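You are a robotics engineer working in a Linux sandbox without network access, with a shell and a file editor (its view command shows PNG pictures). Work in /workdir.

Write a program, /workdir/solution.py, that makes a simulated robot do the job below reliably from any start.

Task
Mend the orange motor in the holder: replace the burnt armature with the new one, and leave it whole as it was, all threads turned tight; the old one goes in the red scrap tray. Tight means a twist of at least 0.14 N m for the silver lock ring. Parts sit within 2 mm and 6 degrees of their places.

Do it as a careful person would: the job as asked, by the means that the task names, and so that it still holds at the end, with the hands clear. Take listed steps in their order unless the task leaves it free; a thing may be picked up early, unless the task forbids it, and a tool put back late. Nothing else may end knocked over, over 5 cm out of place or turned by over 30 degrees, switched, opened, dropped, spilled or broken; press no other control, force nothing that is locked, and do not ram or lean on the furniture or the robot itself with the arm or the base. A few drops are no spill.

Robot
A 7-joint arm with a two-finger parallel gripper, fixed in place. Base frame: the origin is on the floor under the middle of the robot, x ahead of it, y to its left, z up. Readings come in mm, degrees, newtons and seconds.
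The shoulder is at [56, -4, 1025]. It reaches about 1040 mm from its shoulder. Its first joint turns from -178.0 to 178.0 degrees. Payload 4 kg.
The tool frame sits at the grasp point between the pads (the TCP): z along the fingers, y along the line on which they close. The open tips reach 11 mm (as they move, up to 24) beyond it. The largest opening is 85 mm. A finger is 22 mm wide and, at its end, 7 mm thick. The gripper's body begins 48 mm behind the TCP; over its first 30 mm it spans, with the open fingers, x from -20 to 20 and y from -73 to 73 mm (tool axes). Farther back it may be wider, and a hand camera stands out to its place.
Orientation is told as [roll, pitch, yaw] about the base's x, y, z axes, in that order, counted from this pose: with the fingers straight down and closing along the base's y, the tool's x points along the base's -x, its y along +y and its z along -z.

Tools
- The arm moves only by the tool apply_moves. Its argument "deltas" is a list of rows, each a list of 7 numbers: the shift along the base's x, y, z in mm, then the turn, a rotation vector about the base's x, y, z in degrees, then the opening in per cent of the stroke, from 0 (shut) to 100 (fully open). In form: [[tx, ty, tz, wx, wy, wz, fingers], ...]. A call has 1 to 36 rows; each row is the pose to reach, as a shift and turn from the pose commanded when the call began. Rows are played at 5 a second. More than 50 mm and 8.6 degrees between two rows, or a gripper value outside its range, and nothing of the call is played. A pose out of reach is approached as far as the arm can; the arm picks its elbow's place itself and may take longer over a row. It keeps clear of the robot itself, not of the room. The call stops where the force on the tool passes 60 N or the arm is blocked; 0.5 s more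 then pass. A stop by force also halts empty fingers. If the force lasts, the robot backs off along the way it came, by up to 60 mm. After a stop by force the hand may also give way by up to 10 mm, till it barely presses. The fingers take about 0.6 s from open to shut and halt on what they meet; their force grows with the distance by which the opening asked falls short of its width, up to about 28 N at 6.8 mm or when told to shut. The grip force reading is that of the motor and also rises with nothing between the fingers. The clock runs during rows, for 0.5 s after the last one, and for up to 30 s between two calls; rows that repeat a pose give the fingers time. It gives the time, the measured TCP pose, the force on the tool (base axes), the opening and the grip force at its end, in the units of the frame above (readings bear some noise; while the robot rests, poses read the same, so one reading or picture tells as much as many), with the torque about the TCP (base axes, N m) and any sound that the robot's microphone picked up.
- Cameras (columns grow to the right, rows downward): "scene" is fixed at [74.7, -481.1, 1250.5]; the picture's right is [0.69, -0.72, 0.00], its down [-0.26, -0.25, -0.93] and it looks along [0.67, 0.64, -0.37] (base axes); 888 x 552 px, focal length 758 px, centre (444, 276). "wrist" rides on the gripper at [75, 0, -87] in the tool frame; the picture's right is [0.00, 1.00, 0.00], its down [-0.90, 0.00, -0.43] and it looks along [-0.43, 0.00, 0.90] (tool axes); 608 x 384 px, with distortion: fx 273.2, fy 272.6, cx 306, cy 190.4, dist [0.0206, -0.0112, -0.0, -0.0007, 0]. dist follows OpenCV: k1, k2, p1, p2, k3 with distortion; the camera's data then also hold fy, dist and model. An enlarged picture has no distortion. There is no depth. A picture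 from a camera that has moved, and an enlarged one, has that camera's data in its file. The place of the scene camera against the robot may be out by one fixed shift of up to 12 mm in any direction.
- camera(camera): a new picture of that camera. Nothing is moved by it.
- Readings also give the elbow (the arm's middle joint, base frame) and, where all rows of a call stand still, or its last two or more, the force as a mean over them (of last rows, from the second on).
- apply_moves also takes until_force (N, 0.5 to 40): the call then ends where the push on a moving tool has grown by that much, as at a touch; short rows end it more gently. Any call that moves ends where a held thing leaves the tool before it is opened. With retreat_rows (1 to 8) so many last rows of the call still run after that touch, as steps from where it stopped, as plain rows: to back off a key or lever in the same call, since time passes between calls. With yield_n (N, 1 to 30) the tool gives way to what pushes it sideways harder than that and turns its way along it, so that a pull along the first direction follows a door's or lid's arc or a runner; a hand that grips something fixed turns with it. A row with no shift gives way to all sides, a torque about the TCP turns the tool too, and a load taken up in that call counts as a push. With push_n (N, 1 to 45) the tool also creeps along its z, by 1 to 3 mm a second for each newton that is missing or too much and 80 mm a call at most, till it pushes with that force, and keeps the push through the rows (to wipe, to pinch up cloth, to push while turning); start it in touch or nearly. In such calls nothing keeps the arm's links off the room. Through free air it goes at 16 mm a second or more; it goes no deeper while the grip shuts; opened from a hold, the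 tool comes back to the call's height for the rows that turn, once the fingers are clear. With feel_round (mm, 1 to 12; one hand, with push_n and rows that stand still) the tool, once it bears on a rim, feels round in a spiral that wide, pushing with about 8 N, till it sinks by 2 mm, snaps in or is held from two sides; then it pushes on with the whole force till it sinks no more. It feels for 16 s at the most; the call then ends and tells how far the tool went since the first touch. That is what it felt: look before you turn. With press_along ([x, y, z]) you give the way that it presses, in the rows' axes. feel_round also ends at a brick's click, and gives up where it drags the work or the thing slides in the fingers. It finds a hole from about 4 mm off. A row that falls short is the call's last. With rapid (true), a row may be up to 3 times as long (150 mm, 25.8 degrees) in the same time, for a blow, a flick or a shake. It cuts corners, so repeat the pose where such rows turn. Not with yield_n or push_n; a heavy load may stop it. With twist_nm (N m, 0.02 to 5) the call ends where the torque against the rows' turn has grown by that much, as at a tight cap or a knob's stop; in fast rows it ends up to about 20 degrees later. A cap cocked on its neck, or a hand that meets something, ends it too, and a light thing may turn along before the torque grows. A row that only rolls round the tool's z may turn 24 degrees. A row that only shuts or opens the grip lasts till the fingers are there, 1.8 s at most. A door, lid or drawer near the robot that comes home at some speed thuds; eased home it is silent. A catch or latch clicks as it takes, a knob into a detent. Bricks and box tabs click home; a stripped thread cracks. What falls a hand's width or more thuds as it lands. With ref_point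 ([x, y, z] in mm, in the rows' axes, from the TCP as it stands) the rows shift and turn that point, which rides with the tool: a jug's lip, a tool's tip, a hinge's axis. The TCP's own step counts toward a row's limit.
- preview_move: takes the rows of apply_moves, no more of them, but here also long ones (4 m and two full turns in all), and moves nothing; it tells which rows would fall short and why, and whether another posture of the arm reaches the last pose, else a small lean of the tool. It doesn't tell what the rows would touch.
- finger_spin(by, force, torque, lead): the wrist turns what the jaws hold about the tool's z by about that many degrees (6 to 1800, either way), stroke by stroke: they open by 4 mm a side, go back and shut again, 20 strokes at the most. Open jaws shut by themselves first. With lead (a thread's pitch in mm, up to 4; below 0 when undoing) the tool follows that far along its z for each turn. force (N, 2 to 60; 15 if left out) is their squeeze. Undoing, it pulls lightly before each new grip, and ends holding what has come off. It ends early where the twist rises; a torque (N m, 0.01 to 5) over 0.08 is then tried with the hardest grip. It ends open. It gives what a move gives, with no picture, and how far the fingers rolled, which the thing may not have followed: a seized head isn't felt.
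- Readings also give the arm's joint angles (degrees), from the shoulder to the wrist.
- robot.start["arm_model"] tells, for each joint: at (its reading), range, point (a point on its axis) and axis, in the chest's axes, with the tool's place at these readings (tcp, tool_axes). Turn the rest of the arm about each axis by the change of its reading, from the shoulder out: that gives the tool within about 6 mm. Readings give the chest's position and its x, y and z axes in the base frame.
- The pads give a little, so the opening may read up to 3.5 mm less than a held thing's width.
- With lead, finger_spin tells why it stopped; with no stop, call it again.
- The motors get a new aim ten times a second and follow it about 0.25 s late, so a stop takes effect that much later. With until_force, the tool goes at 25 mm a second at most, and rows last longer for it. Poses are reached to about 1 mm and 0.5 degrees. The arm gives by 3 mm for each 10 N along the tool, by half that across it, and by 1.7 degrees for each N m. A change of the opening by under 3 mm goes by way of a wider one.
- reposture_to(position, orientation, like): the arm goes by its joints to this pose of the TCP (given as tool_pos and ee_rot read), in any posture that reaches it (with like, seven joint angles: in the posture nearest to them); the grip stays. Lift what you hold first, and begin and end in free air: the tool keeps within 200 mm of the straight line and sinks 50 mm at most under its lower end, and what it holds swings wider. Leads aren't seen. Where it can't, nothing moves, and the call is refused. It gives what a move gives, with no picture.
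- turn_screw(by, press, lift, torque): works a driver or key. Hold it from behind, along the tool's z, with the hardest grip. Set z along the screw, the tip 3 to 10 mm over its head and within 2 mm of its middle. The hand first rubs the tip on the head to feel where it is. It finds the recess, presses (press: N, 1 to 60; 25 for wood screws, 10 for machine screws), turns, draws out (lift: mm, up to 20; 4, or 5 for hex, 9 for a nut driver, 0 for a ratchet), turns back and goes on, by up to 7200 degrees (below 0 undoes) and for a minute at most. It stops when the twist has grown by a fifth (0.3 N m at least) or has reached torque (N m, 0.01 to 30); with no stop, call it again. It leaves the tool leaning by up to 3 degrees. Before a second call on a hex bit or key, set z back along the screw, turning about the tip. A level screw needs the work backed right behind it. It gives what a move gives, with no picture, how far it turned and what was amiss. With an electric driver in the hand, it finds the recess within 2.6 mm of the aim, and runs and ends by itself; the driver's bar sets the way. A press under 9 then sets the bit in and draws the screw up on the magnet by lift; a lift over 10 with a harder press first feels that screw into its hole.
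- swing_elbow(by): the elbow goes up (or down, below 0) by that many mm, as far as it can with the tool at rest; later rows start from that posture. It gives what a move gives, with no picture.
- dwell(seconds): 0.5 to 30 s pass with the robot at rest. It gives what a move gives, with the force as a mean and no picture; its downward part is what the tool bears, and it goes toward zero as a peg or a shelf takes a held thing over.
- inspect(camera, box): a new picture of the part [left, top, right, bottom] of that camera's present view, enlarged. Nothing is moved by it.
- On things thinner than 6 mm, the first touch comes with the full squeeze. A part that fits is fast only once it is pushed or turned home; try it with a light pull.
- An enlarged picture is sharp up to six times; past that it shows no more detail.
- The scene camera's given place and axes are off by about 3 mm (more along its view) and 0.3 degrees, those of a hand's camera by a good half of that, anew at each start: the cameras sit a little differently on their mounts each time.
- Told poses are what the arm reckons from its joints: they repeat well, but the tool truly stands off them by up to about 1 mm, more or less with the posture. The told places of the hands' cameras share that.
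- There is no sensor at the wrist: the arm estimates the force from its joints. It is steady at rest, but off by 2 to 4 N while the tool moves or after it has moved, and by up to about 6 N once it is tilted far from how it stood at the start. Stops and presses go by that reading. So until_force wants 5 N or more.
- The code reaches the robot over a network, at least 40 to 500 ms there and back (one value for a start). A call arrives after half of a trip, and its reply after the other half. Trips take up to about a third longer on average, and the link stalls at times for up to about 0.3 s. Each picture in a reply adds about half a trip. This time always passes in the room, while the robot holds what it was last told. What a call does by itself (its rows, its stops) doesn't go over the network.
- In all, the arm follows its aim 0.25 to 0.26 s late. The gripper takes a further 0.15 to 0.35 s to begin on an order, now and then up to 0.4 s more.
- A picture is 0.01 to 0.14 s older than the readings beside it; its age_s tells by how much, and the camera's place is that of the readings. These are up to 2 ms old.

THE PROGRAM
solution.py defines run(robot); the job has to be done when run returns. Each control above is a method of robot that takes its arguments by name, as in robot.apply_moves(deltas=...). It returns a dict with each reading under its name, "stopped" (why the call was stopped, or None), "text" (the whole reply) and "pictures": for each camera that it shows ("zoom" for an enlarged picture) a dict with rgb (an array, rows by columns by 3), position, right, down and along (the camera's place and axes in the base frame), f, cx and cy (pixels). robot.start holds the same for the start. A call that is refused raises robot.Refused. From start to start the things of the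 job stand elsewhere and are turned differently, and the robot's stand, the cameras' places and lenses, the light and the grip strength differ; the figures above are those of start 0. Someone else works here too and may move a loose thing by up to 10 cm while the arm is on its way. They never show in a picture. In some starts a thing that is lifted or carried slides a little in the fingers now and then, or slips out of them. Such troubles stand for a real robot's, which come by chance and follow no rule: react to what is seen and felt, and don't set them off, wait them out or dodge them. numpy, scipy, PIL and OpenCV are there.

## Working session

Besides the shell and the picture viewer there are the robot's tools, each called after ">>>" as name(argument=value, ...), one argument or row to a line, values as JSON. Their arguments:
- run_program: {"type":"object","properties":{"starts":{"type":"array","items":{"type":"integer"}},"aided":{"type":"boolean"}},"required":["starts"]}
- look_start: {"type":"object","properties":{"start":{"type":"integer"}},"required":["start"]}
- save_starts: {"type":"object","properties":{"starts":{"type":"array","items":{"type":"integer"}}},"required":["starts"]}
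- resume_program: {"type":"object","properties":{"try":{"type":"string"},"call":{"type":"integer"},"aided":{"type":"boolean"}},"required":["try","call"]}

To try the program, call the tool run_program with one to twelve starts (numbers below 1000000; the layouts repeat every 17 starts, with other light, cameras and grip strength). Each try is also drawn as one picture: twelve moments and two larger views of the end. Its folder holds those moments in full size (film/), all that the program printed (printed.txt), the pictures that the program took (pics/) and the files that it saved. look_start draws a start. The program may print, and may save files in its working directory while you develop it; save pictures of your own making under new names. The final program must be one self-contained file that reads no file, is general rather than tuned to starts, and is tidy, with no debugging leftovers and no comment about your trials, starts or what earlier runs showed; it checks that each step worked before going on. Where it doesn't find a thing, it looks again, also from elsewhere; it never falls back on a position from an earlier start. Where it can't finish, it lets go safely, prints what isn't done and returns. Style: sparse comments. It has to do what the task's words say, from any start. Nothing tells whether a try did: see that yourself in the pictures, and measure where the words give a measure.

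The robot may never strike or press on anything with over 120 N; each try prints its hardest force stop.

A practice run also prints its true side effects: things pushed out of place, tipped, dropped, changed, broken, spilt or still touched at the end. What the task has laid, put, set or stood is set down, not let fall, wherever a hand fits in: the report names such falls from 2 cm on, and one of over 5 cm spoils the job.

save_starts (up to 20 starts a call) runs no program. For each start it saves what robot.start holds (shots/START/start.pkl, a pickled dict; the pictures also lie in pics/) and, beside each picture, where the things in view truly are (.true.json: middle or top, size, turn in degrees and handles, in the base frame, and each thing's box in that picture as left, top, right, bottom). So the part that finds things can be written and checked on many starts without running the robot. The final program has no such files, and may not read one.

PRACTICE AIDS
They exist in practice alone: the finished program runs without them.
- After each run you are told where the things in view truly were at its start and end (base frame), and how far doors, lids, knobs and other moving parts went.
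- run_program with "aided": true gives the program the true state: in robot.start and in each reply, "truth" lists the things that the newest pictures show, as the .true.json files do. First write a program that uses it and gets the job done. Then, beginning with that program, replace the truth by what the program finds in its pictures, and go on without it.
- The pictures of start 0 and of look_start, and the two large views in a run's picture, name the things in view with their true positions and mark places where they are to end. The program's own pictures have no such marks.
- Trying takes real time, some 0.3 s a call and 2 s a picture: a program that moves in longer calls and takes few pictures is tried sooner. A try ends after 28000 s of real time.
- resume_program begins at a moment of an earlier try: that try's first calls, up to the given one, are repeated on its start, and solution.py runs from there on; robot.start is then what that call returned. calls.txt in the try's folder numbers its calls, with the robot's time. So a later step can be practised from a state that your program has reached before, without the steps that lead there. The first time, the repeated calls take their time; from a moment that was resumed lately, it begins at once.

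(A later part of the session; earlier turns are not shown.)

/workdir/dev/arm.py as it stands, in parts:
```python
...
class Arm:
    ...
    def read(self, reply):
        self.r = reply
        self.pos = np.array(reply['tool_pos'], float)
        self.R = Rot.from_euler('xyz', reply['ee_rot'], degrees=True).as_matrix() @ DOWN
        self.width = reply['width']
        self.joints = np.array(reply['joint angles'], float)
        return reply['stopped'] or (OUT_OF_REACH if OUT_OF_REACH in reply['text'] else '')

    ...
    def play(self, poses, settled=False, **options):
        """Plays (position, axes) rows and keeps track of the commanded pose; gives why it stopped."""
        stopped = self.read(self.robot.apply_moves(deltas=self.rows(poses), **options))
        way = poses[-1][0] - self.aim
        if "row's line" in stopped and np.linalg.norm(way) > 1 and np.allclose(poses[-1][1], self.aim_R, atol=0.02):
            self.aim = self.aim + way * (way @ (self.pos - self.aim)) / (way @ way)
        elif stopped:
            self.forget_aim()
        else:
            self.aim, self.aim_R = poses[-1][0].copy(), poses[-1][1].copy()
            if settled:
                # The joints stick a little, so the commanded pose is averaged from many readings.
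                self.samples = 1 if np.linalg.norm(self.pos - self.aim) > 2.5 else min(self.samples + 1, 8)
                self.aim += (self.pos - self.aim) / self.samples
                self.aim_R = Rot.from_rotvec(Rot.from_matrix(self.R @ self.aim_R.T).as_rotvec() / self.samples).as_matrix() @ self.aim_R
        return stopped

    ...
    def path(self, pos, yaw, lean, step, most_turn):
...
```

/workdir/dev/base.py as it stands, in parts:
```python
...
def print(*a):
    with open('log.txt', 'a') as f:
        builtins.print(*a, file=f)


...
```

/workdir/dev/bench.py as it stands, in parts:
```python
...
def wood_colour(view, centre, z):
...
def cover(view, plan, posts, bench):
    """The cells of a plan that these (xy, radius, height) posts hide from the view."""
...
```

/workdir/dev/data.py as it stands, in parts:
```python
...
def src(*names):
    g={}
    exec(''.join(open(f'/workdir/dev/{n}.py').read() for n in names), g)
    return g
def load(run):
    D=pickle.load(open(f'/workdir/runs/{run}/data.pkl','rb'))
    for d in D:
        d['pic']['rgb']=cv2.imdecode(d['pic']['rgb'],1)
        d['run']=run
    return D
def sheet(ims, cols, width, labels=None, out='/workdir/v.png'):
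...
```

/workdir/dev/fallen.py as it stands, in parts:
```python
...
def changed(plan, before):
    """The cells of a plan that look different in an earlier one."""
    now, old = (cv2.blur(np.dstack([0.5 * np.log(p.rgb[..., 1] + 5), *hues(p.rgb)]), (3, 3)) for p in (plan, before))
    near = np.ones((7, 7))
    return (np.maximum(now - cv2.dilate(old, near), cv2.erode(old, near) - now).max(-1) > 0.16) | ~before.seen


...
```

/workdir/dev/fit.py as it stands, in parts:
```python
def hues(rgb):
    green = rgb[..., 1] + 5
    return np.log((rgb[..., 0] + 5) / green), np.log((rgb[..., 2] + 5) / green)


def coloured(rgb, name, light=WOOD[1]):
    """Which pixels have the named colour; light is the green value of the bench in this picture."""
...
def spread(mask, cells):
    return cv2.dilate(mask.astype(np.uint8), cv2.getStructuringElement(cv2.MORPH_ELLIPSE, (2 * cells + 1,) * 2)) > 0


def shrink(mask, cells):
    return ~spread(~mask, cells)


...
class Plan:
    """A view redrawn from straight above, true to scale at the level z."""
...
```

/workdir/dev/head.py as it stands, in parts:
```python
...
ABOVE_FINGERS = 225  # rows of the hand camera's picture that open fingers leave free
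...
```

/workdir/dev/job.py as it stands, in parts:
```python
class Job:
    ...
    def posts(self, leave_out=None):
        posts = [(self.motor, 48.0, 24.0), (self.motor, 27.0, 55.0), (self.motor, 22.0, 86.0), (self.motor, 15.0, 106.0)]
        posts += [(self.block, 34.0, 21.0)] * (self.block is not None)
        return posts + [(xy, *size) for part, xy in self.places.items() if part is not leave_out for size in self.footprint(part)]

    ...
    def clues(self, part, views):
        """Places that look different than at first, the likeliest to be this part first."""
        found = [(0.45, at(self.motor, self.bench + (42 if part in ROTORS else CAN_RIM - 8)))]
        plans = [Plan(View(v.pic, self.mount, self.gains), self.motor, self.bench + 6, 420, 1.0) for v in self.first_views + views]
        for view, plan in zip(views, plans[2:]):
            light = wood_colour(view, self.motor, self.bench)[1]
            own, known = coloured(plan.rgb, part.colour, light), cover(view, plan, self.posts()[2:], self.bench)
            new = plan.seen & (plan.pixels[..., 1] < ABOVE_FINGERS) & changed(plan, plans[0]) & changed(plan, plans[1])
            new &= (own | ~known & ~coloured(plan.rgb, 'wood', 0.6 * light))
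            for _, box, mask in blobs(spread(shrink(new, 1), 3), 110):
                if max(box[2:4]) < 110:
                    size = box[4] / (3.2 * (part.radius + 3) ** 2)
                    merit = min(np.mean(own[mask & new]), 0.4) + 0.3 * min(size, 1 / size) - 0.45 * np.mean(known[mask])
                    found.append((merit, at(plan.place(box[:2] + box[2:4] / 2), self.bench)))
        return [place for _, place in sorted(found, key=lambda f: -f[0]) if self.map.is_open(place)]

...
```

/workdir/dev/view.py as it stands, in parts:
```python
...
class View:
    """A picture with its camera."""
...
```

```bash
cd /workdir && for r in 015_start14 018_start119 018_start121 039_start134 047_start228 047_start230 048_start246 049_start235 049_start263 053_start410; do echo == $r; grep -B2 "left the tool" runs/$r/log.txt | sed -e 's/apply_moves//' -e 's/ F=\[[^]]*\]//' -e 's/ q=\[[^]]*\]//' -e 's/; the commanded pose is now the measured one//' | cut -c1-250; done; cat dev/data.py; ls runs/053_start121/pics | sed -n 45,70p | tr '\n' ' '
```

```text
== 015_start14
40 t=165.2 finger_spin undo_ring pos=[579.9, 5.0, 867.9] rot=[-0.3, -0.1, 21.3] w=43.6 q7=168.5 !! fingers rolled: -360.0 | strokes: 3 | stopped: it has come off its thread and is still held MOVED lock ring [580.0, 5.0, 844.0] yaw -74.0 tilt 0
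41 t=168.2  move<undo_ring pos=[580.9, 5.4, 905.4] rot=[0.1, 0.0, 21.3] w=43.6 q7=170.8 HELD lock ring [0.1, -0.4, 23.4] tilt 1
42 t=172.1  move<travel<park pos=[538.3, -31.9, 904.9] rot=[-0.1, 0.0, -84.8] w=1.6 q7=83.0 !! heard: thud | stopped in row 16: the held thing left the tool HELD lock ring [-105.6, -9.7, 122.9] tilt 90
== 018_start119
175 t=495.0  take_from_bench<install [spacer] pos=[629.8, -14.3, 805.3] rot=[-0.2, 0.1, 178.9] w=12.0 q7=-2.7
176 t=497.7  rise<travel<fit_in<install [spacer] pos=[629.2, -14.3, 906.5] rot=[-0.2, 0.0, 178.9] w=12.0 q7=-2.0
177 t=500.7  travel<fit_in<install [spacer] pos=[725.6, 102.0, 906.5] rot=[0.1, -0.1, -171.0] w=0.0 q7=-1.5 !! heard: thud | stopped in row 11: the held thing left the tool
== 018_start121
68 t= inspect see_held<park<remove [end bell]
   > fit_held end bell shift [-0.27, -0.22, 0.23] pitch 0.31 match 1.01
69 t=237.0  park<remove [end bell] pos=[520.0, 25.3, 818.2] rot=[0.0, 0.1, -168.4] w=0.0 q7=5.3 !! stopped in row 8: the held thing left the tool
== 039_start134
122 t= inspect see_held<park<remove [brush plate]
   > fit_held brush plate shift [0.1, 0.17, -0.03] pitch 0.16 match 0.99
123 t=313.6  park<remove [brush plate] pos=[719.4, 207.3, 832.5] rot=[-0.1, -0.1, 129.3] w=0.0 !! stopped in row 7: the held thing left the tool HELD brush plate [2.3, 1.1, 67.5] tilt 0
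== 047_start228
215 t=504.2  close_on<take_from_bench<install [end bell] pos=[590.8, 154.1, 786.1] rot=[-0.1, 0.1, -170.0] w=30.1
216 t=505.9  take_from_bench<install [end bell] pos=[590.6, 154.2, 806.2] rot=[-0.1, 0.1, -170.0] w=30.1 HELD end bell [-1.6, -0.1, 14.2] tilt 0
217 t=509.3  rise<travel<fit_in<install [end bell] pos=[590.3, 153.9, 907.7] rot=[-0.2, 0.1, -170.0] w=0.0 !! heard: thud | stopped in row 9: the held thing left the tool HELD end bell [10.9, -6.8, 136.7] tilt 0
== 047_start230
201 t=463.4  take_from_bench<install [spacer] pos=[700.4, 74.8, 805.1] rot=[0.1, 0.0, -134.2] w=12.0 HELD spacer [1.3, -0.4, 21.1] tilt 0
202 t=465.9  rise<travel<fit_in<install [spacer] pos=[700.4, 74.2, 906.6] rot=[0.1, 0.0, -134.2] w=12.0 HELD spacer [0.3, -0.9, 21.6] tilt 0
203 t=467.9  travel<fit_in<install [spacer] pos=[635.1, 8.4, 905.5] rot=[-0.2, 0.4, -175.9] w=0.0 !! heard: thud | stopped in row 7: the held thing left the tool HELD spacer [43.5, -20.0, 141.9] tilt 0
== 048_start246
199 t=465.6  take_from_bench<install [spacer] pos=[540.3, -34.8, 805.3] rot=[0.0, -0.2, 165.9] w=12.0 HELD spacer [-0.2, 0.3, 21.3] tilt 0
200 t=468.2  rise<travel<fit_in<install [spacer] pos=[540.6, -34.8, 907.6] rot=[0.0, -0.1, 166.0] w=12.0 HELD spacer [0.5, 0.1, 21.6] tilt 0
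201 t=470.3  travel<fit_in<install [spacer] pos=[623.0, 3.0, 906.8] rot=[0.3, -0.4, 179.7] w=0.0 !! heard: thud | stopped in row 7: the held thing left the tool HELD spacer [-57.9, 24.6, 143.3] tilt 0
== 049_start235
160 t=414.1  close_on<take_from_bench<install [new armature] pos=[663.5, -37.3, 840.0] rot=[0.0, -0.1, 176.9] w=7.6
161 t=415.9  take_from_bench<install [new armature] pos=[663.6, -37.3, 859.4] rot=[0.0, -0.1, 176.9] w=7.6 HELD new armature [-0.6, -0.3, 37.4] tilt 1
162 t=418.2  rise<travel<fit_in<install [new armature] pos=[663.4, -36.5, 925.1] rot=[0.0, -0.1, 176.9] w=0.0 !! stopped in row 6: the held thing left the tool HELD new armature [-0.2, -0.5, 123.1] tilt 0
== 049_start263
122 t= inspect see_held<park<remove [brush plate]
   > fit_held brush plate shift [0.36, -0.13, -1.24] pitch -0.93 match 1.0
123 t=302.1  park<remove [brush plate] pos=[720.0, -144.2, 855.7] rot=[-0.3, 0.4, 166.0] w=0.0 !! heard: thud | stopped in row 5: the held thing left the tool HELD brush plate [-0.7, 0.3, 90.7] tilt 0
== 053_start410
179 t=460.5  take_from_bench<install [brush plate] pos=[681.4, -55.1, 807.5] rot=[0.3, 0.1, 177.1] w=23.1 HELD brush plate [-1.4, -0.1, 22.5] tilt 0
180 t=463.2  rise<travel<fit_in<install [brush plate] pos=[681.4, -54.8, 908.8] rot=[0.3, 0.0, 177.1] w=23.1 HELD brush plate [-0.4, 0.1, 21.8] tilt 0
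181 t=465.5  travel<fit_in<install [brush plate] pos=[627.4, 31.1, 908.5] rot=[-0.1, 0.0, 178.7] w=0.0 !! heard: thud | stopped in row 8: the held thing left the tool HELD brush plate [40.0, 59.5, 143.4] tilt 0
import pickle, sys, numpy as np, cv2
sys.path.insert(0,'/workdir')
def src(*names):
    g={}
    exec(''.join(open(f'/workdir/dev/{n}.py').read() for n in names), g)
    return g
def load(run):
    D=pickle.load(open(f'/workdir/runs/{run}/data.pkl','rb'))
    for d in D:
        d['pic']['rgb']=cv2.imdecode(d['pic']['rgb'],1)
        d['run']=run
    return D
def sheet(ims, cols, width, labels=None, out='/workdir/v.png'):
    t=[]
    for i,im in enumerate(ims):
        im=np.clip(im,0,255).astype(np.uint8)
        h=int(im.shape[0]*width/im.shape[1])
        im=cv2.resize(im,(width,h),interpolation=cv2.INTER_AREA if width<im.shape[1] else cv2.INTER_CUBIC).copy()
        if labels: cv2.putText(im,str(labels[i]),(3,14),cv2.FONT_HERSHEY_SIMPLEX,0.45,(255,255,0),1,cv2.LINE_AA)
        t.append(im)
    H=max(i.shape[0] for i in t)
    t=[np.pad(i,((0,H-i.shape[0]+2),(0,2),(0,0))) for i in t]
    while len(t)%cols: t.append(np.zeros_like(t[0]))
    cv2.imwrite(out,np.vstack([np.hstack(t[k:k+cols]) for k in range(0,len(t),cols)])[...,::-1])
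119_zoom.json 119_zoom.png 128_wrist.json 128_wrist.png 129_zoom.json 129_zoom.png 135_zoom.json 135_zoom.png 139_zoom.json 139_zoom.png 148_wrist.json 148_wrist.png 149_zoom.json 149_zoom.png 155_zoom.json 155_zoom.png 158_wrist.json 158_wrist.png 160_wrist.json 160_wrist.png 162_zoom.json 162_zoom.png 171_wrist.json 171_wrist.png 181_wrist.json 181_wrist.png 
```

```bash
cd /workdir && cat dev/view.py dev/bench.py
```

```text
def remount(pic, mount):
    """The camera's place and axes, corrected by a shift along the tool's axes and a turn about its own."""
    axes = np.array([pic['right'], pic['down'], pic['along']], float)
    return pic['position'] + axes.T @ EYE_AXES @ mount[:3], Rot.from_rotvec(mount[3:], degrees=True).as_matrix() @ axes


class View:
    """A picture with its camera."""

    def __init__(self, pic, mount=np.zeros(6), gains=1.0):
        self.pic = pic
        self.rgb = np.asarray(pic['rgb'], np.float32) * np.asarray(gains, np.float32)
        self.eye, self.axes = remount(pic, mount)
        self.K = np.array([[pic['f'], 0, pic['cx']], [0, pic.get('fy', pic['f']), pic['cy']], [0, 0, 1]], float)
        self.dist = np.array(pic.get('dist', np.zeros(5)), float)

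    def depth(self, points):
        return (np.asarray(points, float) - self.eye) @ self.axes[2]

    def project(self, points):
        v = (np.asarray(points, float) - self.eye) @ self.axes.T
        z = np.maximum(v[..., 2], 1e-3)
        x, y = np.clip(v[..., 0] / z, -2, 2), np.clip(v[..., 1] / z, -2, 2)
        k1, k2, p1, p2, k3 = self.dist
        r2 = x * x + y * y
        radial = 1 + r2 * (k1 + r2 * (k2 + r2 * k3))
        xd = x * radial + 2 * p1 * x * y + p2 * (r2 + 2 * x * x)
        yd = y * radial + 2 * p2 * x * y + p1 * (r2 + 2 * y * y)
        return np.stack([self.K[0, 0] * xd + self.K[0, 2], self.K[1, 1] * yd + self.K[1, 2]], -1) - 0.5

    def on_level(self, pixels, z):
        """Where the rays through these pixels meet the level z."""
        px = np.asarray(pixels, float) + 0.5
        xy = cv2.undistortPoints(px.reshape(-1, 1, 2), self.K, self.dist).reshape(px.shape)
        ray = np.concatenate([xy, np.ones(xy.shape[:-1] + (1,))], -1) @ self.axes
        return self.eye + ray * ((z - self.eye[2]) / ray[..., 2:])

    def sample(self, pixels, image=None):
        px = np.asarray(pixels, np.float32)
        image = self.rgb if image is None else image
        grid = px.reshape(-1, px.shape[-2] if px.ndim > 1 else 1, 2)
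        out = cv2.remap(image, grid, None, cv2.INTER_LINEAR, borderMode=cv2.BORDER_CONSTANT, borderValue=0)
        return out.reshape(px.shape[:-1] + image.shape[2:])

    def inside(self, pixels, margin=0):
        h, w = self.rgb.shape[:2]
        return np.all((pixels >= margin) & (pixels <= np.array([w, h]) - 1 - margin), -1)


def motor_guesses(view):
    """Places where the scene picture shows a bell-sized blue patch, those with orange under them first."""
    found = []
    for centre, box, _ in blobs(coloured(view.rgb, 'blue'), 12):
        p = view.on_level(centre, USUAL_BENCH + 93)
        size = box[2] * view.depth(p) / view.K[0, 0] / 30
        if view.depth(p) > 200 and 300 < gap(p, SHOULDER) < 850 and 0.5 < size < 2:
            front = bearing(view.eye - p)
            can = [at(p[:2] + 17.5 * heading(front + a), USUAL_BENCH + h) for a in range(-70, 71, 10) for h in range(56, 72, 3)]
            r, b = hues(view.sample(view.project(can)))
            found.append((2 * min(np.mean(r - b > 0.9), 0.3) - abs(np.log(size)), p[:2]))
    return [xy for _, xy in sorted(found, key=lambda f: -f[0])]


def bells_from_above(view):
    """Pixels of the round, bell-sized blue patches."""
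    out = []
    for centre, box, _ in blobs(spread(coloured(view.rgb, 'blue'), 1), 60):
        size = box[2:4] * view.depth(view.on_level(centre, USUAL_BENCH + 98)) / view.K[0, 0]
        if np.all((size > 24) & (size < 48)):
            out.append(box[:2] + (box[2:4] - 1) / 2)
    return out


def wood_colour(view, centre, z):
    plan = Plan(view, centre, z, 200, 4.0)
    rgb = plan.rgb[plan.seen & (plan.pixels[..., 1] < ABOVE_FINGERS)]
    r, b = hues(rgb)
    rgb = rgb[(r > 0.02) & (r < 0.4) & (b < -0.08) & (b > -0.55)]
    if len(rgb) < 200:
        raise Trouble('the bench top is not to be seen')
    return np.median(rgb[rgb[:, 1] > np.percentile(rgb[:, 1], 30)], axis=0)


def find_tray(view, centre, bench):
    """The middle of the red tray and the heading of its long side."""
    plan = Plan(view, centre, bench + TRAY_RIM, 450, 1.5)
    for _, _, mask in blobs(shrink(spread(coloured(plan.rgb, 'red') & plan.seen, 2), 2), 2500):
        middle, (a, b), angle = cv2.minAreaRect(np.argwhere(shrink(mask, 2))[:, ::-1].astype(np.float32))
        if np.allclose((np.array([max(a, b), min(a, b)]) + 5) * plan.cell, TRAY_SIZE, atol=16):
            return plan.place(middle), angle + 90 * (b > a)
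    return None


def bare(rgb, light):
    """Cells of a plan that show plain wood, away from any sharp edge."""
    shade = np.log(cv2.GaussianBlur(rgb[..., 1], (0, 0), 1.0) + 5)
    return coloured(rgb, 'wood', light) & (np.hypot(*np.gradient(shade)) < 0.05)


def cover(view, plan, posts, bench):
    """The cells of a plan that these (xy, radius, height) posts hide from the view."""
    mask = np.zeros(plan.seen.shape, np.uint8)
    for xy, radius, height in posts:
        rims = [at(xy + (radius + 4) * heading(a), bench + h) for a in range(0, 360, 20) for h in (0, height + 4)]
        cells = (view.on_level(view.project(rims), plan.z)[:, :2] - plan.origin) / plan.cell
        cv2.fillConvexPoly(mask, cv2.convexHull(np.round(cells).astype(np.int32)), 1)
    return mask > 0


def copper_spots(views, centre, bench):
    """Places where both views show an armature's worth of copper at the height of one standing in its block."""
    plans = [Plan(v, centre, bench + BLOCK_FOOT + 45, 300, 1.5) for v in views]
    both = np.all([spread(coloured(p.rgb, 'copper') & p.seen, 1) for p in plans], axis=0)
    found = [(box[4], plans[0].place(c)) for c, box, _ in blobs(both, 30) if max(box[2:4]) * plans[0].cell < 40]
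    return [xy for _, xy in sorted(found, key=lambda f: -f[0]) if gap(xy, centre) > 45]


class BenchMap:
    """How far each place on the bench is from clutter, and from the tall leaflet."""

    def __init__(self, views, centre, bench):
        self.bench = bench
        plans = [Plan(v, centre, bench, 420, 2.0) for v in views]
        self.plan = plans[0]
        wood, white = False, True
        for view, p in zip(views, plans):
            seen, light = p.seen & (p.pixels[..., 1] < ABOVE_FINGERS), wood_colour(view, centre, bench)[1]
            rgb = cv2.blur(p.rgb, (2, 2))
            wood = wood | bare(rgb, light) & seen
            white = white & (coloured(rgb, 'pale', light) | ~seen)
        self.top = spread(hull(max(blobs(shrink(wood, 2)), key=lambda b: b[1][4])[2]), 3)
        self.wood = wood & self.top
        tall = np.zeros(wood.shape, bool)
        for _, _, mask in blobs(shrink(white & ~wood & self.top & self.plan.seen, 2), 1000):
            # What lies behind the leaflet is not seen, and counts as part of it.
            cells = np.argwhere(mask)[:, ::-1]
            corners = cv2.convexHull(np.vstack([cells, 4 * cells - 3 * (len(mask) // 2)]).astype(np.int32))
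            tall |= cv2.fillConvexPoly(np.zeros(mask.shape, np.uint8), corners, 1) > 0
        self.tall, self.edge = self.distances(spread(tall, 2)), self.distances(~self.top)
        self.leave_out([])

    def leave_out(self, known):
        """Takes the (xy, radius) discs of known things out of the clutter."""
        clutter = self.top & ~self.wood
        for xy, radius in known:
            clutter &= np.linalg.norm(self.plan.xy - xy, axis=-1) > radius
        self.clutter = self.distances(spread(shrink(clutter, 1), 1))

    def distances(self, mask):
        outside, inside = (cv2.distanceTransform(m.astype(np.uint8), cv2.DIST_L2, 5).clip(0, 500) for m in (~mask, mask))
        return (outside - inside) * self.plan.cell

    def look_up(self, table, xy):
        k = np.clip(np.round((np.asarray(xy)[..., :2] - self.plan.origin) / self.plan.cell).astype(int), 0, len(table) - 1)
        return table[k[..., 1], k[..., 0]]

    def is_open(self, xy):
        return self.look_up(self.edge, xy) > 5 and self.look_up(self.tall, xy) > 5

    def leaflet_room(self, points, radius=0.0):
        return np.maximum(self.look_up(self.tall, points) - radius, points[..., 2] - self.bench - 275)

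    def room(self, points, posts):
        """The least distance of these points from all that stands on the bench; posts are (xy, radius, height)."""
        height = points[..., 2] - self.bench
        room = np.minimum(np.maximum(self.look_up(self.clutter, points), height - 28), self.leaflet_room(points))
        for xy, radius, top in posts:
            room = np.minimum(room, np.maximum(np.linalg.norm(points[..., :2] - xy, axis=-1) - radius, height - top))
        return room.min(-1)
```

```bash
cd /workdir && cat dev/fit.py dev/parts.py | head -230; python3 - <<'E'
import sys; sys.path.insert(0,'/workdir/dev')
from data import *
D=load('053_start121')
ov=[d for d in D if d['where'].startswith('overlook')]
print([(d['n'],d['where']) for d in ov])
sel=[d for d in ov if d['where'].startswith('overlook<survey')][:2]+[d for d in ov if d['n'] in (207,209,232,234)]
sheet([d['pic']['rgb'] for d in sel],2,608,[d['n'] for d in sel],'/workdir/v1.png')
E
```

```text
def hues(rgb):
    green = rgb[..., 1] + 5
    return np.log((rgb[..., 0] + 5) / green), np.log((rgb[..., 2] + 5) / green)


def coloured(rgb, name, light=WOOD[1]):
    """Which pixels have the named colour; light is the green value of the bench in this picture."""
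    r, b = hues(rgb)
    level = rgb[..., 1] / light
    return {'blue': lambda: (b > 0.45) & (r < -0.2),
            'green': lambda: (r < -0.3) & (b < -0.05),
            'red': lambda: (r > 0.7) & (b > -0.3),
            'copper': lambda: (r > 0.5) & (b < -0.5),
            'brass': lambda: (r > 0.0) & (r < 0.45) & (b < -0.55),
            'grey': lambda: (np.abs(r) < 0.12) & (b > -0.17) & (b < 0.25) & (level > 0.33),
            'pale': lambda: coloured(rgb, 'grey', light) & (level > 0.55),
            'dark': lambda: (rgb.max(-1) < 0.45 * light) & (np.abs(r) < 0.45),
            'wood': lambda: (np.abs(r - 0.19) < 0.11) & (np.abs(b + 0.28) < 0.16) & (level > 0.55)}[name]()


def spread(mask, cells):
    return cv2.dilate(mask.astype(np.uint8), cv2.getStructuringElement(cv2.MORPH_ELLIPSE, (2 * cells + 1,) * 2)) > 0


def shrink(mask, cells):
    return ~spread(~mask, cells)


def hull(mask):
    corners = cv2.convexHull(np.argwhere(mask)[:, ::-1].astype(np.int32))
    return cv2.fillConvexPoly(np.zeros(mask.shape, np.uint8), corners, 1) > 0


def blobs(mask, least=1):
    n, labels, stats, centres = cv2.connectedComponentsWithStats(mask.astype(np.uint8))
    return [(centres[k], stats[k], labels == k) for k in range(1, n) if stats[k, 4] >= least]


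class Plan:
    """A view redrawn from straight above, true to scale at the level z."""

    def __init__(self, view, centre, z, half, cell):
        self.cell, self.z = cell, z
        n = int(half / cell)
        self.origin = np.asarray(centre[:2], float) - n * cell
        k = np.arange(2 * n + 1) * cell
        self.xy = np.stack(np.meshgrid(k, k), -1) + self.origin
        self.pixels = view.project(np.dstack([self.xy, np.full(self.xy.shape[:2], z)]))
        self.seen = view.inside(self.pixels)
        self.rgb = view.sample(self.pixels)

    def place(self, cell):
        return self.origin + np.asarray(cell, float) * self.cell


def trace(view, points, outward, reach, contrast):
    """Moves each point outward or inward to where this mix of colours drops most steeply."""
    t = np.linspace(-reach, reach, 2 * int(np.ceil(reach / 0.1)) + 1)
    line = view.project(points[:, None] + outward[:, None] * t[:, None])
    c = gaussian_filter1d(view.sample(line), 1.5, axis=1, order=1, mode='nearest')
    g = -c @ contrast
    g[~view.inside(line, 2)] = 0
    k = np.clip((g * (1 - 0.4 * (t / reach) ** 2)).argmax(1), 1, len(t) - 2)
    i = np.arange(len(k))
    lo, mid, hi = g[i, k - 1], g[i, k], g[i, k + 1]
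    sub = np.clip(0.5 * (hi - lo) / np.maximum(2 * mid - lo - hi, 1e-6), -1, 1)
    return points + outward * (t[k] + sub * (t[1] - t[0]))[:, None]


@dataclass(frozen=True)
class Part:
    name: str
    colour: str
    height: float
    seat: float        # its foot above the bench when it sits in the motor
    width: float       # between the pads
    tips: float        # the finger tips above its foot
    waist: float       # where it is gripped when it has fallen over
    clear: float       # how well its outline matches when it is in plain view
    profile: tuple     # (radius, height) round its section
    faint: tuple = ()  # corners of the section that show no edge

    @property
    def radius(self):
        return max(r for r, _ in self.profile)

    def lowest(self, foot, axis, up=UP):
        """The height of the part's lowest point."""
        r, h = np.array([*self.profile, (0.0, self.height)]).T
        return foot @ up + np.min(h * (axis @ up) - r * np.linalg.norm(np.cross(axis, up)))


ROTOR = ((0, 73.3), (1.1, 73.3), (1.6, 72.8), (1.6, 56.4), (3.7, 56.4), (4.05, 47.4), (8.5, 44), (9.5, 40.2), (11.5, 40.2),
         (11.5, 20.4), (9, 20.4), (7, 15), (1.6, 14), (1.6, 0), (0, 0))
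RING = Part('lock ring', 'grey', 10.4, 75.0, 44.1, 1.2, 5.2, 0.68,
            ((15.35, 10.4), (21.55, 10.3), (21.7, 0), (17.8, 0), (17.8, 8.4), (15.35, 8.8)))
BELL = Part('end bell', 'blue', 22.5, 80.0, 30.1, 3.5, 11.0, 0.8,
            ((1.8, 22.5), (5.07, 22.5), (5.07, 20.5), (13.45, 20.5), (14.9, 18.9), (15, 2), (17.5, 1.9), (17.5, 0),
             (13, 0), (13, 16), (1.8, 16)), (2, 5))
SPACER = Part('spacer', 'pale', 8.0, 88.0, 12.1, 1.2, 4.2, 0.73,
              ((1.8, 6.85), (2.9, 8), (5.62, 8), (6, 7.6), (6, 0.4), (5.62, 0), (2.9, 0), (1.8, 1.15)))
PLATE = Part('brush plate', 'green', 10.3, 77.4, 22.7, 3.6, 1.6, 0.75, ((4.4, 2.65), (14.7, 2.65), (14.7, 0.6), (4.4, 0.6)))
BURNT = Part('burnt armature', 'dark', 73.3, 32.0, 7.7, 48.8, 53.0, 0.4, ROTOR, (0, 3, 6, 10, 11, 14))
NEW = Part('new armature', 'copper', 73.3, 32.0, 7.7, 48.8, 53.0, 0.47, ROTOR, (0, 3, 6, 10, 11, 14))
ROTORS = (BURNT, NEW)
CORE = 30.3  # the middle of an armature's iron core, above its foot
TOWER = 6.5  # the width of a brush tower
[(4, 'overlook<find_motor'), (6, 'overlook<find_motor'), (8, 'overlook<survey'), (10, 'overlook<survey'), (129, 'overlook<survey<discard'), (131, 'overlook<survey<discard'), (150, 'overlook<survey<see_in_tray<discard'), (152, 'overlook<survey<see_in_tray<discard'), (207, 'overlook<survey<search<recover<install'), (209, 'overlook<survey<search<recover<install'), (232, 'overlook<search<recover<install'), (234, 'overlook<search<recover<install'), (244, 'overlook<search<recover<install'), (246, 'overlook<search<recover<install'), (269, 'overlook<survey'), (271, 'overlook<survey'), (273, 'overlook<survey<search<recover<install'), (275, 'overlook<survey<search<recover<install'), (297, 'overlook<search<recover<install'), (299, 'overlook<search<recover<install'), (309, 'overlook<search<recover<install'),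 (311, 'overlook<search<recover<install')]
```

View /workdir/v1.png

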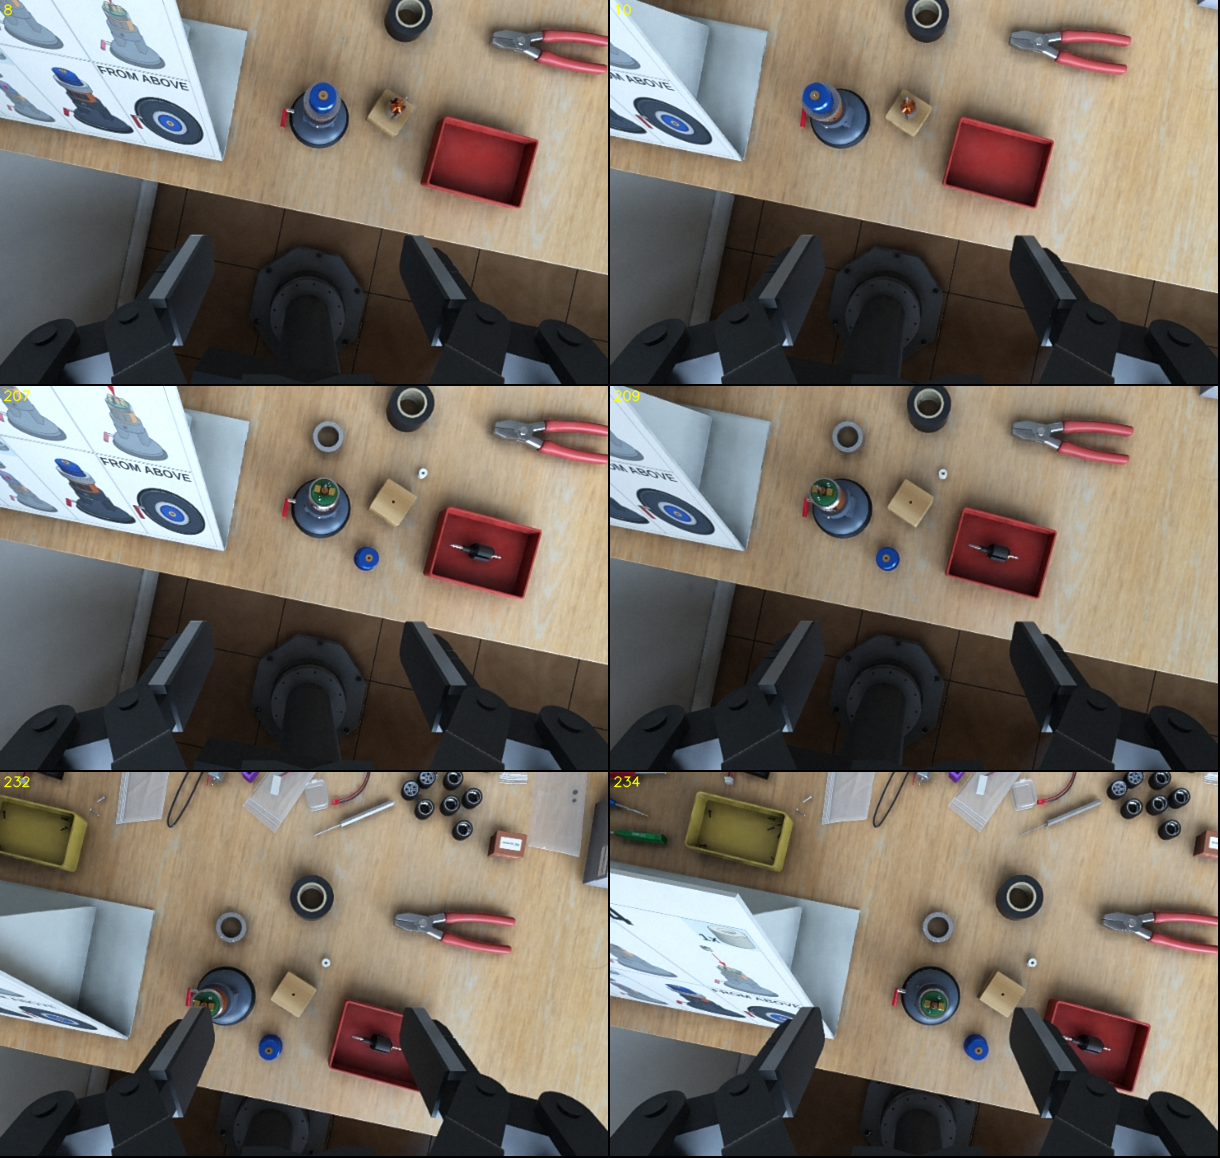

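```bash
cd /workdir && cat dev/fallen.py; cat > dev/t_clue.py <<'E'
import sys; sys.path.insert(0,'/workdir/dev')
from data import *
G=src('head','arm','view','fit','parts','edges','fallen','bench','calib','job'); globals().update(G)
D=load('053_start121'); N={d['n']:d for d in D}
ims=[]
for n in (207,209,232,234):
    d=N[n]; V=lambda k: View(N[k]['pic'],d['mount'],d['gains'])
    plans=[Plan(V(k),d['motor'],d['bench']+6,420,1.0) for k in (10,8,n)]
    p=plans[2]; light=wood_colour(V(n),d['motor'],d['bench'])[1]
    c=np.round((np.array([659,-29])-p.origin)).astype(int); s=np.s_[c[1]-20:c[1]+21,c[0]-20:c[0]+21]
    own=coloured(p.rgb,'pale',light); wood=coloured(p.rgb,'wood',0.6*light)
    ch0,ch1=changed(p,plans[0]),changed(p,plans[1])
    new=ch0&ch1&(own|~wood)
    ims+=[p.rgb[s]]+[np.repeat(m[s][...,None]*255,3,2) for m in (own,~wood,ch0,ch1,new,shrink(new,1))]
    print(n,light,p.rgb[c[1]-3,c[0]-3],hues(p.rgb[c[1]-3,c[0]-3]))
sheet(ims,7,164,None,'/workdir/v1.png')
E
python3 dev/t_clue.py
```

```text
def attitudes(part, on_motor):
    """Axes for each way in which the part can come to rest."""
    tilts = {SPACER: range(0, 91, 15), PLATE: range(0, 51, 10)}.get(part, range(0, 181, 10))
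    if part in ROTORS:
        tilts = range(0, 46, 4) if on_motor else range(54, 127, 12)
    step = 4 if part in ROTORS else tilts.step
    return [Rot.from_euler('yz', [tilt, towards], degrees=True).as_matrix() for tilt in tilts
            for towards in np.linspace(0, 360, 1 + int(360 / step * np.sin(np.radians(tilt))), endpoint=False)]


def fit_fallen(views, part, near, reach, on_motor):
    """The foot and axis of a part that may lie in any way, on or over the level of near, and how well two views match it."""
    first, half, doubt = views[0], part.height / 2, 0.3 * part.clear
    scale = first.K[0, 0] / first.depth(near)
    coarse, fine = ([Edges(view, max(1.3, blur * scale)) for view in views] for blur in (0.7, 0.25))
    shifts = grid((reach, 1.1), (reach, 1.1)) * scale
    guesses = []
    for axes in attitudes(part, on_motor):
        above = near[2] - part.lowest(-half * axes[:, 2], axes[:, 2])
        points, along = outline(part, -half * axes[:, 2], axes, first.eye - at(near, above))
        for z in (above, above + 15):
            middle = first.on_level(first.project(near), z)
            merit = (coarse[0].match_shifted(middle + points, along, shifts) - doubt).sum(-1)
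            middle = first.on_level(first.project(middle) + shifts[merit.argmax()], z)
            line = first.on_level(np.tile(first.project(middle), (16, 1)), z + np.linspace(-3, 12, 16)[:, None] - 5 * (z > above))
            shape, way = outline(part, -half * axes[:, 2], axes, views[1].eye - middle)
            second = (coarse[1].match(line[:, None] + shape, way) - doubt).sum(-1)
            guesses.append((merit.max() + second.max(), line[second.argmax()], axes))

    def refine(middle, axes):
        for edges in (coarse, fine):
            shapes = [outline(part, -half * UP, np.eye(3), axes.T @ (view.eye - middle)) for view in views]

            def pose(q):
                return middle + q[:3], axes @ Rot.from_rotvec([*q[3:], 0], degrees=True).as_matrix()

            def match(q):
                centre, turned = pose(q)
                return np.concatenate([e.match(centre + points @ turned.T, along @ turned.T) for e, (points, along) in zip(edges, shapes)])

            simplex = np.vstack([np.zeros(5), np.diag([0.6, 0.6, 1.5, 4.0, 4.0])])
            options = {'initial_simplex': simplex, 'xatol': 0.05, 'fatol': 0.05}
            q = minimize(lambda q: -match(q).sum(), np.zeros(5), method='Nelder-Mead', options=options).x
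            found, (middle, axes) = match(q), pose(q)
        foot = middle - half * axes[:, 2]
        sunk = max(0.0, near[2] - 2.5 - part.lowest(foot, axes[:, 2]))
        return (found - doubt).sum() - 10 * sunk, foot, axes[:, 2], found.mean()

    kept = []
    for _, middle, axes in sorted(guesses, key=lambda g: -g[0]):
        if len(kept) < 8 and all(axes[:, 2] @ a[:, 2] < 0.9 or gap(middle, m) > 4 for m, a in kept):
            kept.append((middle, axes))
    return max((refine(*guess) for guess in kept), key=lambda r: r[0])[1:]


def own_colour(view, part, foot, axis):
    """How much of the part's outline, and of a band round it, has the part's colour."""
    points, _ = outline(part, foot, Rot.align_vectors([axis], [UP])[0].as_matrix(), view.eye)
    corners = cv2.convexHull(np.round(view.project(points)).astype(np.int32))
    inside = cv2.fillConvexPoly(np.zeros(view.rgb.shape[:2], np.uint8), corners, 1) > 0
    away = cv2.distanceTransform((~inside).astype(np.uint8), cv2.DIST_L2, 3) * view.depth(foot) / view.K[0, 0]
    own = coloured(view.rgb, part.colour)
    return [own[mask].sum() / (mask.sum() + 1) for mask in (inside, (away > 1) & (away < 5))]


def identify(views, part, near, reach, on_motor):
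    """The foot and axis of the part, if these two views show it."""
    foot, axis, match = fit_fallen(views, part, near, reach, on_motor)
    inside, around = max(own_colour(view, part, foot, axis) for view in views)
    share = {NEW: 0.8, BURNT: 1.05 if on_motor else 0.9}.get(part, 0.7)
    if match < share * part.clear or inside < {NEW: 0.1, SPACER: 0.55}.get(part, 0.28):
        return None
    if part is SPACER and around > 0.45:
        return None
    if part is PLATE:
        # The disc looks alike from both sides, but for the towers.
        middle = views[0].project(foot + axis * part.waist + grid((9, 1.0), (9, 1.0)) @ views[0].axes[:2])
        towers = np.mean(coloured(views[0].sample(middle), 'brass')) > 0.08
        if towers != (axis @ (views[0].eye - foot) > 0):
            foot, axis = foot + 2 * part.waist * axis, -axis
    if part in ROTORS and abs(axis[2]) < 0.1:
        level = at(heading(bearing(axis)), 0)
        foot, axis = foot + (axis - level) * part.height / 2, level
    return foot, axis


def changed(plan, before):
    """The cells of a plan that look different in an earlier one."""
    now, old = (cv2.blur(np.dstack([0.5 * np.log(p.rgb[..., 1] + 5), *hues(p.rgb)]), (3, 3)) for p in (plan, before))
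    near = np.ones((7, 7))
    return (np.maximum(now - cv2.dilate(old, near), cv2.erode(old, near) - now).max(-1) > 0.16) | ~before.seen


def either_end(part, foot, axis):
    """The ways to tell a part's foot and axis; the spacer is alike at both ends."""
    return [(foot, axis)] + [(foot + axis * part.height, -axis)] * (part is SPACER)


def standing_lean(axis):
    """The lean of the hand at which a part with this axis in the tool frame is upright."""
    return np.degrees(np.arctan2(axis[0], -axis[2]))


def resting_lean(part, axis):
    """The lean for setting it down: near enough to upright to settle so, or else, like any armature, on its side."""
    wanted = standing_lean(axis)
    lean = np.clip(wanted, *LEANS)
    if part in ROTORS or abs(wanted - lean) > 45 and part not in (PLATE, RING):
        return np.clip(wanted - np.copysign(90, wanted), *LEANS)
    return lean


def side_grip(part, foot, axis, yaw, lean, waist, width):
    """The tool's position for a grip on a fallen part that keeps the tips off the bench, now and when it is set down."""
    R = posture(yaw, lean)
    later = R @ posture(yaw, resting_lean(part, R.T @ axis)).T @ UP
    across, deep = (grid((9, 0.5), (6, 0.5)) + [0, 8]).T
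    tips = foot + axis * waist - across[:, None] * R[:, 0] + deep[:, None] * R[:, 2]
    corners = tips + np.array([-11, 11])[:, None, None] * R[:, 0]
    merit = np.minimum(np.minimum(11 - abs(across), deep), 6) + 0.05 * deep
    merit += 6 * np.minimum(corners[..., 2].min(0) - part.lowest(foot, axis) - 1.3, 0)
    merit += 0.7 * np.minimum((corners @ later).min(0) - part.lowest(foot, axis, later) - (5 if part is PLATE else 1), 0)
    if axis[2] > -0.6 and waist != CORE:
        merit += 3 * np.minimum(((corners - foot) @ axis).min(0) - min(part.tips, waist - 3), 0)
    return tips[merit.argmax()] - tip_reach(width) * R[:, 2], merit.max()
207 151.24753 [240.4636  234.11394 216.82599] (np.float32(0.026208483), np.float32(-0.0750469))
209 135.44716 [213.98659 209.57895 194.15648] (np.float32(0.020332715), np.float32(-0.074586906))
232 141.01611 [220.573   216.36783 200.89871] (np.float32(0.018818183), np.float32(-0.072441354))
234 147.83481 [233.44977 228.62666 212.56848] (np.float32(0.020434335), np.float32(-0.071210705))
```

View /workdir/v1.png

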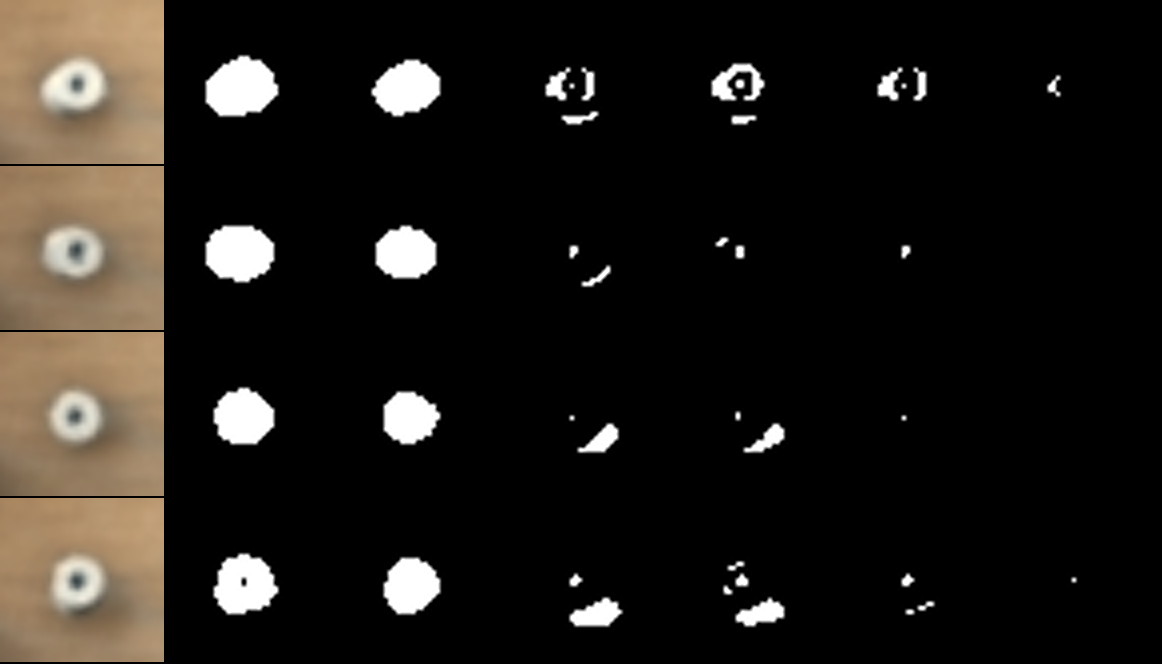

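```bash
cd /workdir && cp dev/job.py dev/job_053.py && python3 - <<'E'
p='dev/job.py'
s=open(p).read()
def rep(a,b):
    global s
    assert s.count(a)==1,a
    s=s.replace(a,b)
rep('''        plans = [Plan(View(v.pic, self.mount, self.gains), self.motor, self.bench + 6, 420, 1.0) for v in self.first_views + views]
        for view, plan in zip(views, plans[2:]):
            light = wood_colour(view, self.motor, self.bench)[1]
            own, known = coloured(plan.rgb, part.colour, light), cover(view, plan, self.posts()[2:], self.bench)
            new = plan.seen & (plan.pixels[..., 1] < ABOVE_FINGERS) & changed(plan, plans[0]) & changed(plan, plans[1])
            new &= (own | ~known & ~coloured(plan.rgb, 'wood', 0.6 * light))
''','''        views = [View(v.pic, self.mount, self.gains) for v in self.first_views + views]
        plans = [Plan(v, self.motor, self.bench + 6, 420, 1.0) for v in views]
        lights = [wood_colour(v, self.motor, self.bench)[1] for v in views]
        owns = [coloured(plan.rgb, part.colour, light) for plan, light in zip(plans, lights)]
        for view, plan, light, own in list(zip(views, plans, lights, owns))[2:]:
            known = cover(view, plan, self.posts()[2:], self.bench)
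            new = changed(plan, plans[0]) & changed(plan, plans[1]) & (own | ~known & ~coloured(plan.rgb, 'wood', 0.6 * light))
            new = (new | own & ~spread(owns[0] | owns[1], 2)) & plan.seen & (plan.pixels[..., 1] < ABOVE_FINGERS)
''')
open(p,'w').write(s)
E
cat > dev/t_clue.py <<'E'
import sys,glob,os; sys.path.insert(0,'/workdir/dev')
from data import *
from multiprocessing import Pool
cv2.setNumThreads(1)
names=sys.argv[1].split(',')
Gs=[src('head','arm','view','fit','parts','edges','fallen','bench','calib',n) for n in names]
def one(run):
    try: D=pickle.load(open(f'/workdir/runs/{run}/data.pkl','rb'))
    except Exception: return []
    sv=[d for d in D if d['where'].startswith('overlook<survey')]
    late=[d for d in sv if 'see_in_tray' in d['where']][:2]
    if len(late)<2 or 'places' not in late[0]: return []
    for d in sv[:2]+late: d['pic']['rgb']=cv2.imdecode(d['pic']['rgb'],1)
    d=late[1]; out=[]
    for name in ('lock ring','end bell','spacer','brush plate'):
        if name not in d['places']: continue
        row=[run,name]
        for G in Gs:
            P={p.name:p for p in (G['RING'],G['BELL'],G['SPACER'],G['PLATE'],G['NEW'],G['BURNT'])}
            j=G['Job'].__new__(G['Job'])
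            j.motor,j.bench,j.mount,j.gains,j.block=d['motor'],d['bench'],d['mount'],d['gains'],d['block']
            V=lambda x:G['View'](x['pic'],j.mount,j.gains)
            j.first_views=[V(x) for x in sv[:2]][::-1]; views=[V(x) for x in late][::-1]
            j.map=G['BenchMap'](views,j.motor,j.bench)
            j.places={P[k]:v for k,v in d['places'].items() if k!=name}
            ex=[];rank=99
            for c in j.clues(P[name],views):
                if all(np.linalg.norm(c-o)>15 for o in ex):
                    ex.append(c)
                    if G['gap'](c,d['places'][name])<15: rank=len(ex);break
            row.append(rank)
        out.append(row)
    return out
runs=[os.path.basename(r) for p in sys.argv[2:] for r in sorted(glob.glob(f'/workdir/runs/{p}*'))]
with Pool(3) as pool: R=sum(pool.map(one,runs,1),[])
from collections import Counter
for name in ('lock ring','end bell','spacer','brush plate'):
    for k,n in enumerate(names): print(name,n,sorted(Counter(r[2+k] for r in R if r[1]==name).items()))
print([r for r in R if r[-1]>2])
E
nproc; time python3 dev/t_clue.py job_053,job 039 040 042 047 048 049 051 053
```

```text
2
lock ring job_053 [(1, 78)]
lock ring job [(1, 78)]
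end bell job_053 [(1, 78)]
end bell job [(1, 78)]
spacer job_053 [(1, 58), (2, 8), (3, 1), (99, 11)]
spacer job [(1, 77), (2, 1)]
brush plate job_053 [(1, 78)]
brush plate job [(1, 78)]
[]
real	3m19.450s
user	6m3.144s
sys	0m28.921s
```

```bash
cd /workdir && cat dev/h.py dev/r.py; cat dev/x2.py | head -60
```

```text
def restore(job, run, n):
    snap = pickle.load(open(f'/workdir/runs/{run}/snap.pkl', 'rb'))[n]
    for k in ('motor', 'bench', 'mount', 'gains', 'tray', 'foot', 'axis', 'plate_turn', 'plate_heading'):
        setattr(job, k, snap[k])
    job.block = snap.get('block')
    job.held = PARTS.get(snap['held'])
    job.places = {PARTS[k]: v for k, v in snap['places'].items()}
    job.arm.grip = snap['grip']
    views = []
    for d in pickle.load(open(f'/workdir/runs/{run}/data.pkl', 'rb')):
        if d['where'].startswith('overlook<survey') and d['n'] <= n:
            views.append(View(dict(d['pic'], rgb=cv2.imdecode(d['pic']['rgb'], 1)), job.mount, job.gains))
    job.first_views, job.map = views[:2], BenchMap(views[-2:], job.motor, job.bench)
    job.note_places()
    todo = STATE['todo']
    del todo[:len(todo) - snap['todo']]


CASES = [('032_start53', 200, 1), ('032_start56', 208, 1), ('032_start59', 195, 1), ('032_start51', 147, 0), ('032_start58', 240, 0)]


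def dev_main(job, todo):
    import re
    for run, n, skip in CASES:
        line = next(l for l in open(f'/workdir/runs/{run}/log.txt') if l.startswith(f'{n} '))
        if np.linalg.norm(job.arm.pos - eval(re.search(r'pos=(\[[^]]*\])', line).group(1))) < 1:
            break
    else:
        raise Trouble('unknown case')
    restore(job, run, n)
    del todo[:skip]
    for _ in range(STEPS):
        todo[0][1]()
        todo.pop(0)
    job.overlook(job.motor)


STEPS = 1


def spill(job, part, pick, lean, height, yaw=None, where=None, extra=0):
    """Takes a part at one lean and drops it at another."""
    STATE['part'] = part.name
    if part is BURNT:
        job.see_in_motor(part)
        job.take_from_motor(part, 0)
    else:
        foot = at(job.places[part], job.bench + BLOCK_FOOT * (part is NEW))
        yaws = (job.plate_turn - 90, job.plate_turn + 90) if part is PLATE else outward_yaw(foot) + np.arange(-150, 151, 15)
        best = job.best_reachable([(min(job.hand_room(job.grasp_pose(part, foot, y, n), y, n, part.width + 16, part), 14) - 0.02 * abs(wrap(y - outward_yaw(foot))) - 0.3 * abs(n - pick),
                                    job.grasp_pose(part, foot, y, n), y, n) for y in yaws for n in (pick, pick / 2, 0)])
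        pos, y, n = best
        job.travel(at(pos, job.carry_height()), y, n, part.width + 16)
        job.move(pos + 20 * UP)
        assert job.close_on(part, foot)
        del job.places[part]
        job.rise(6.0)
    if where is None:
        xy, y, lean = job.free_spot(36 if part in ROTORS else 26, partial(job.rest_pose, np.zeros(3)), lean, job.arm.width + 18)
        pos = job.rest_pose(at(xy, job.bench + height), y, lean)
    else:
        poses = [(job.rest_pose(at(where, job.bench + height), y, lean), y) for y in outward_yaw(where) + np.arange(-120, 121, 15)]
        pos, y, lean = job.best_reachable([(min(job.hand_room(p, y, lean, job.arm.width + 25), 12) - 0.01 * abs(wrap(y - outward_yaw(where))), p, y, lean) for p, y in poses if in_reach(p, y, lean)])
    job.travel(at(pos, max(job.carry_height(), pos[2])), y, lean)
    job.arm.go(pos, step=10.0, until_force=10)
    job.held = None
    job.arm.jaws(job.arm.width + 25)
    job.arm.jaws(job.arm.width)


def report(job, part, tag):
    job.overlook(job.motor, 40.0)
    t = TRUTH[part.name]
    log('=====', tag, part, t['centre'], 'tilt', t['tilt'], 'places', job.places.get(part))


def trial(job, part, *a, **k):
    spill(job, part, *a, **k)
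    report(job, part, 'dropped')
    try:
        if part is BURNT:
            job.discard()
        elif part is NEW:
            job.install(NEW)
        else:
            job.recover(part)
    except Trouble as e:
        log('===== TROUBLE', str(e))
        job.back_off()
    report(job, part, 'recovered')
```

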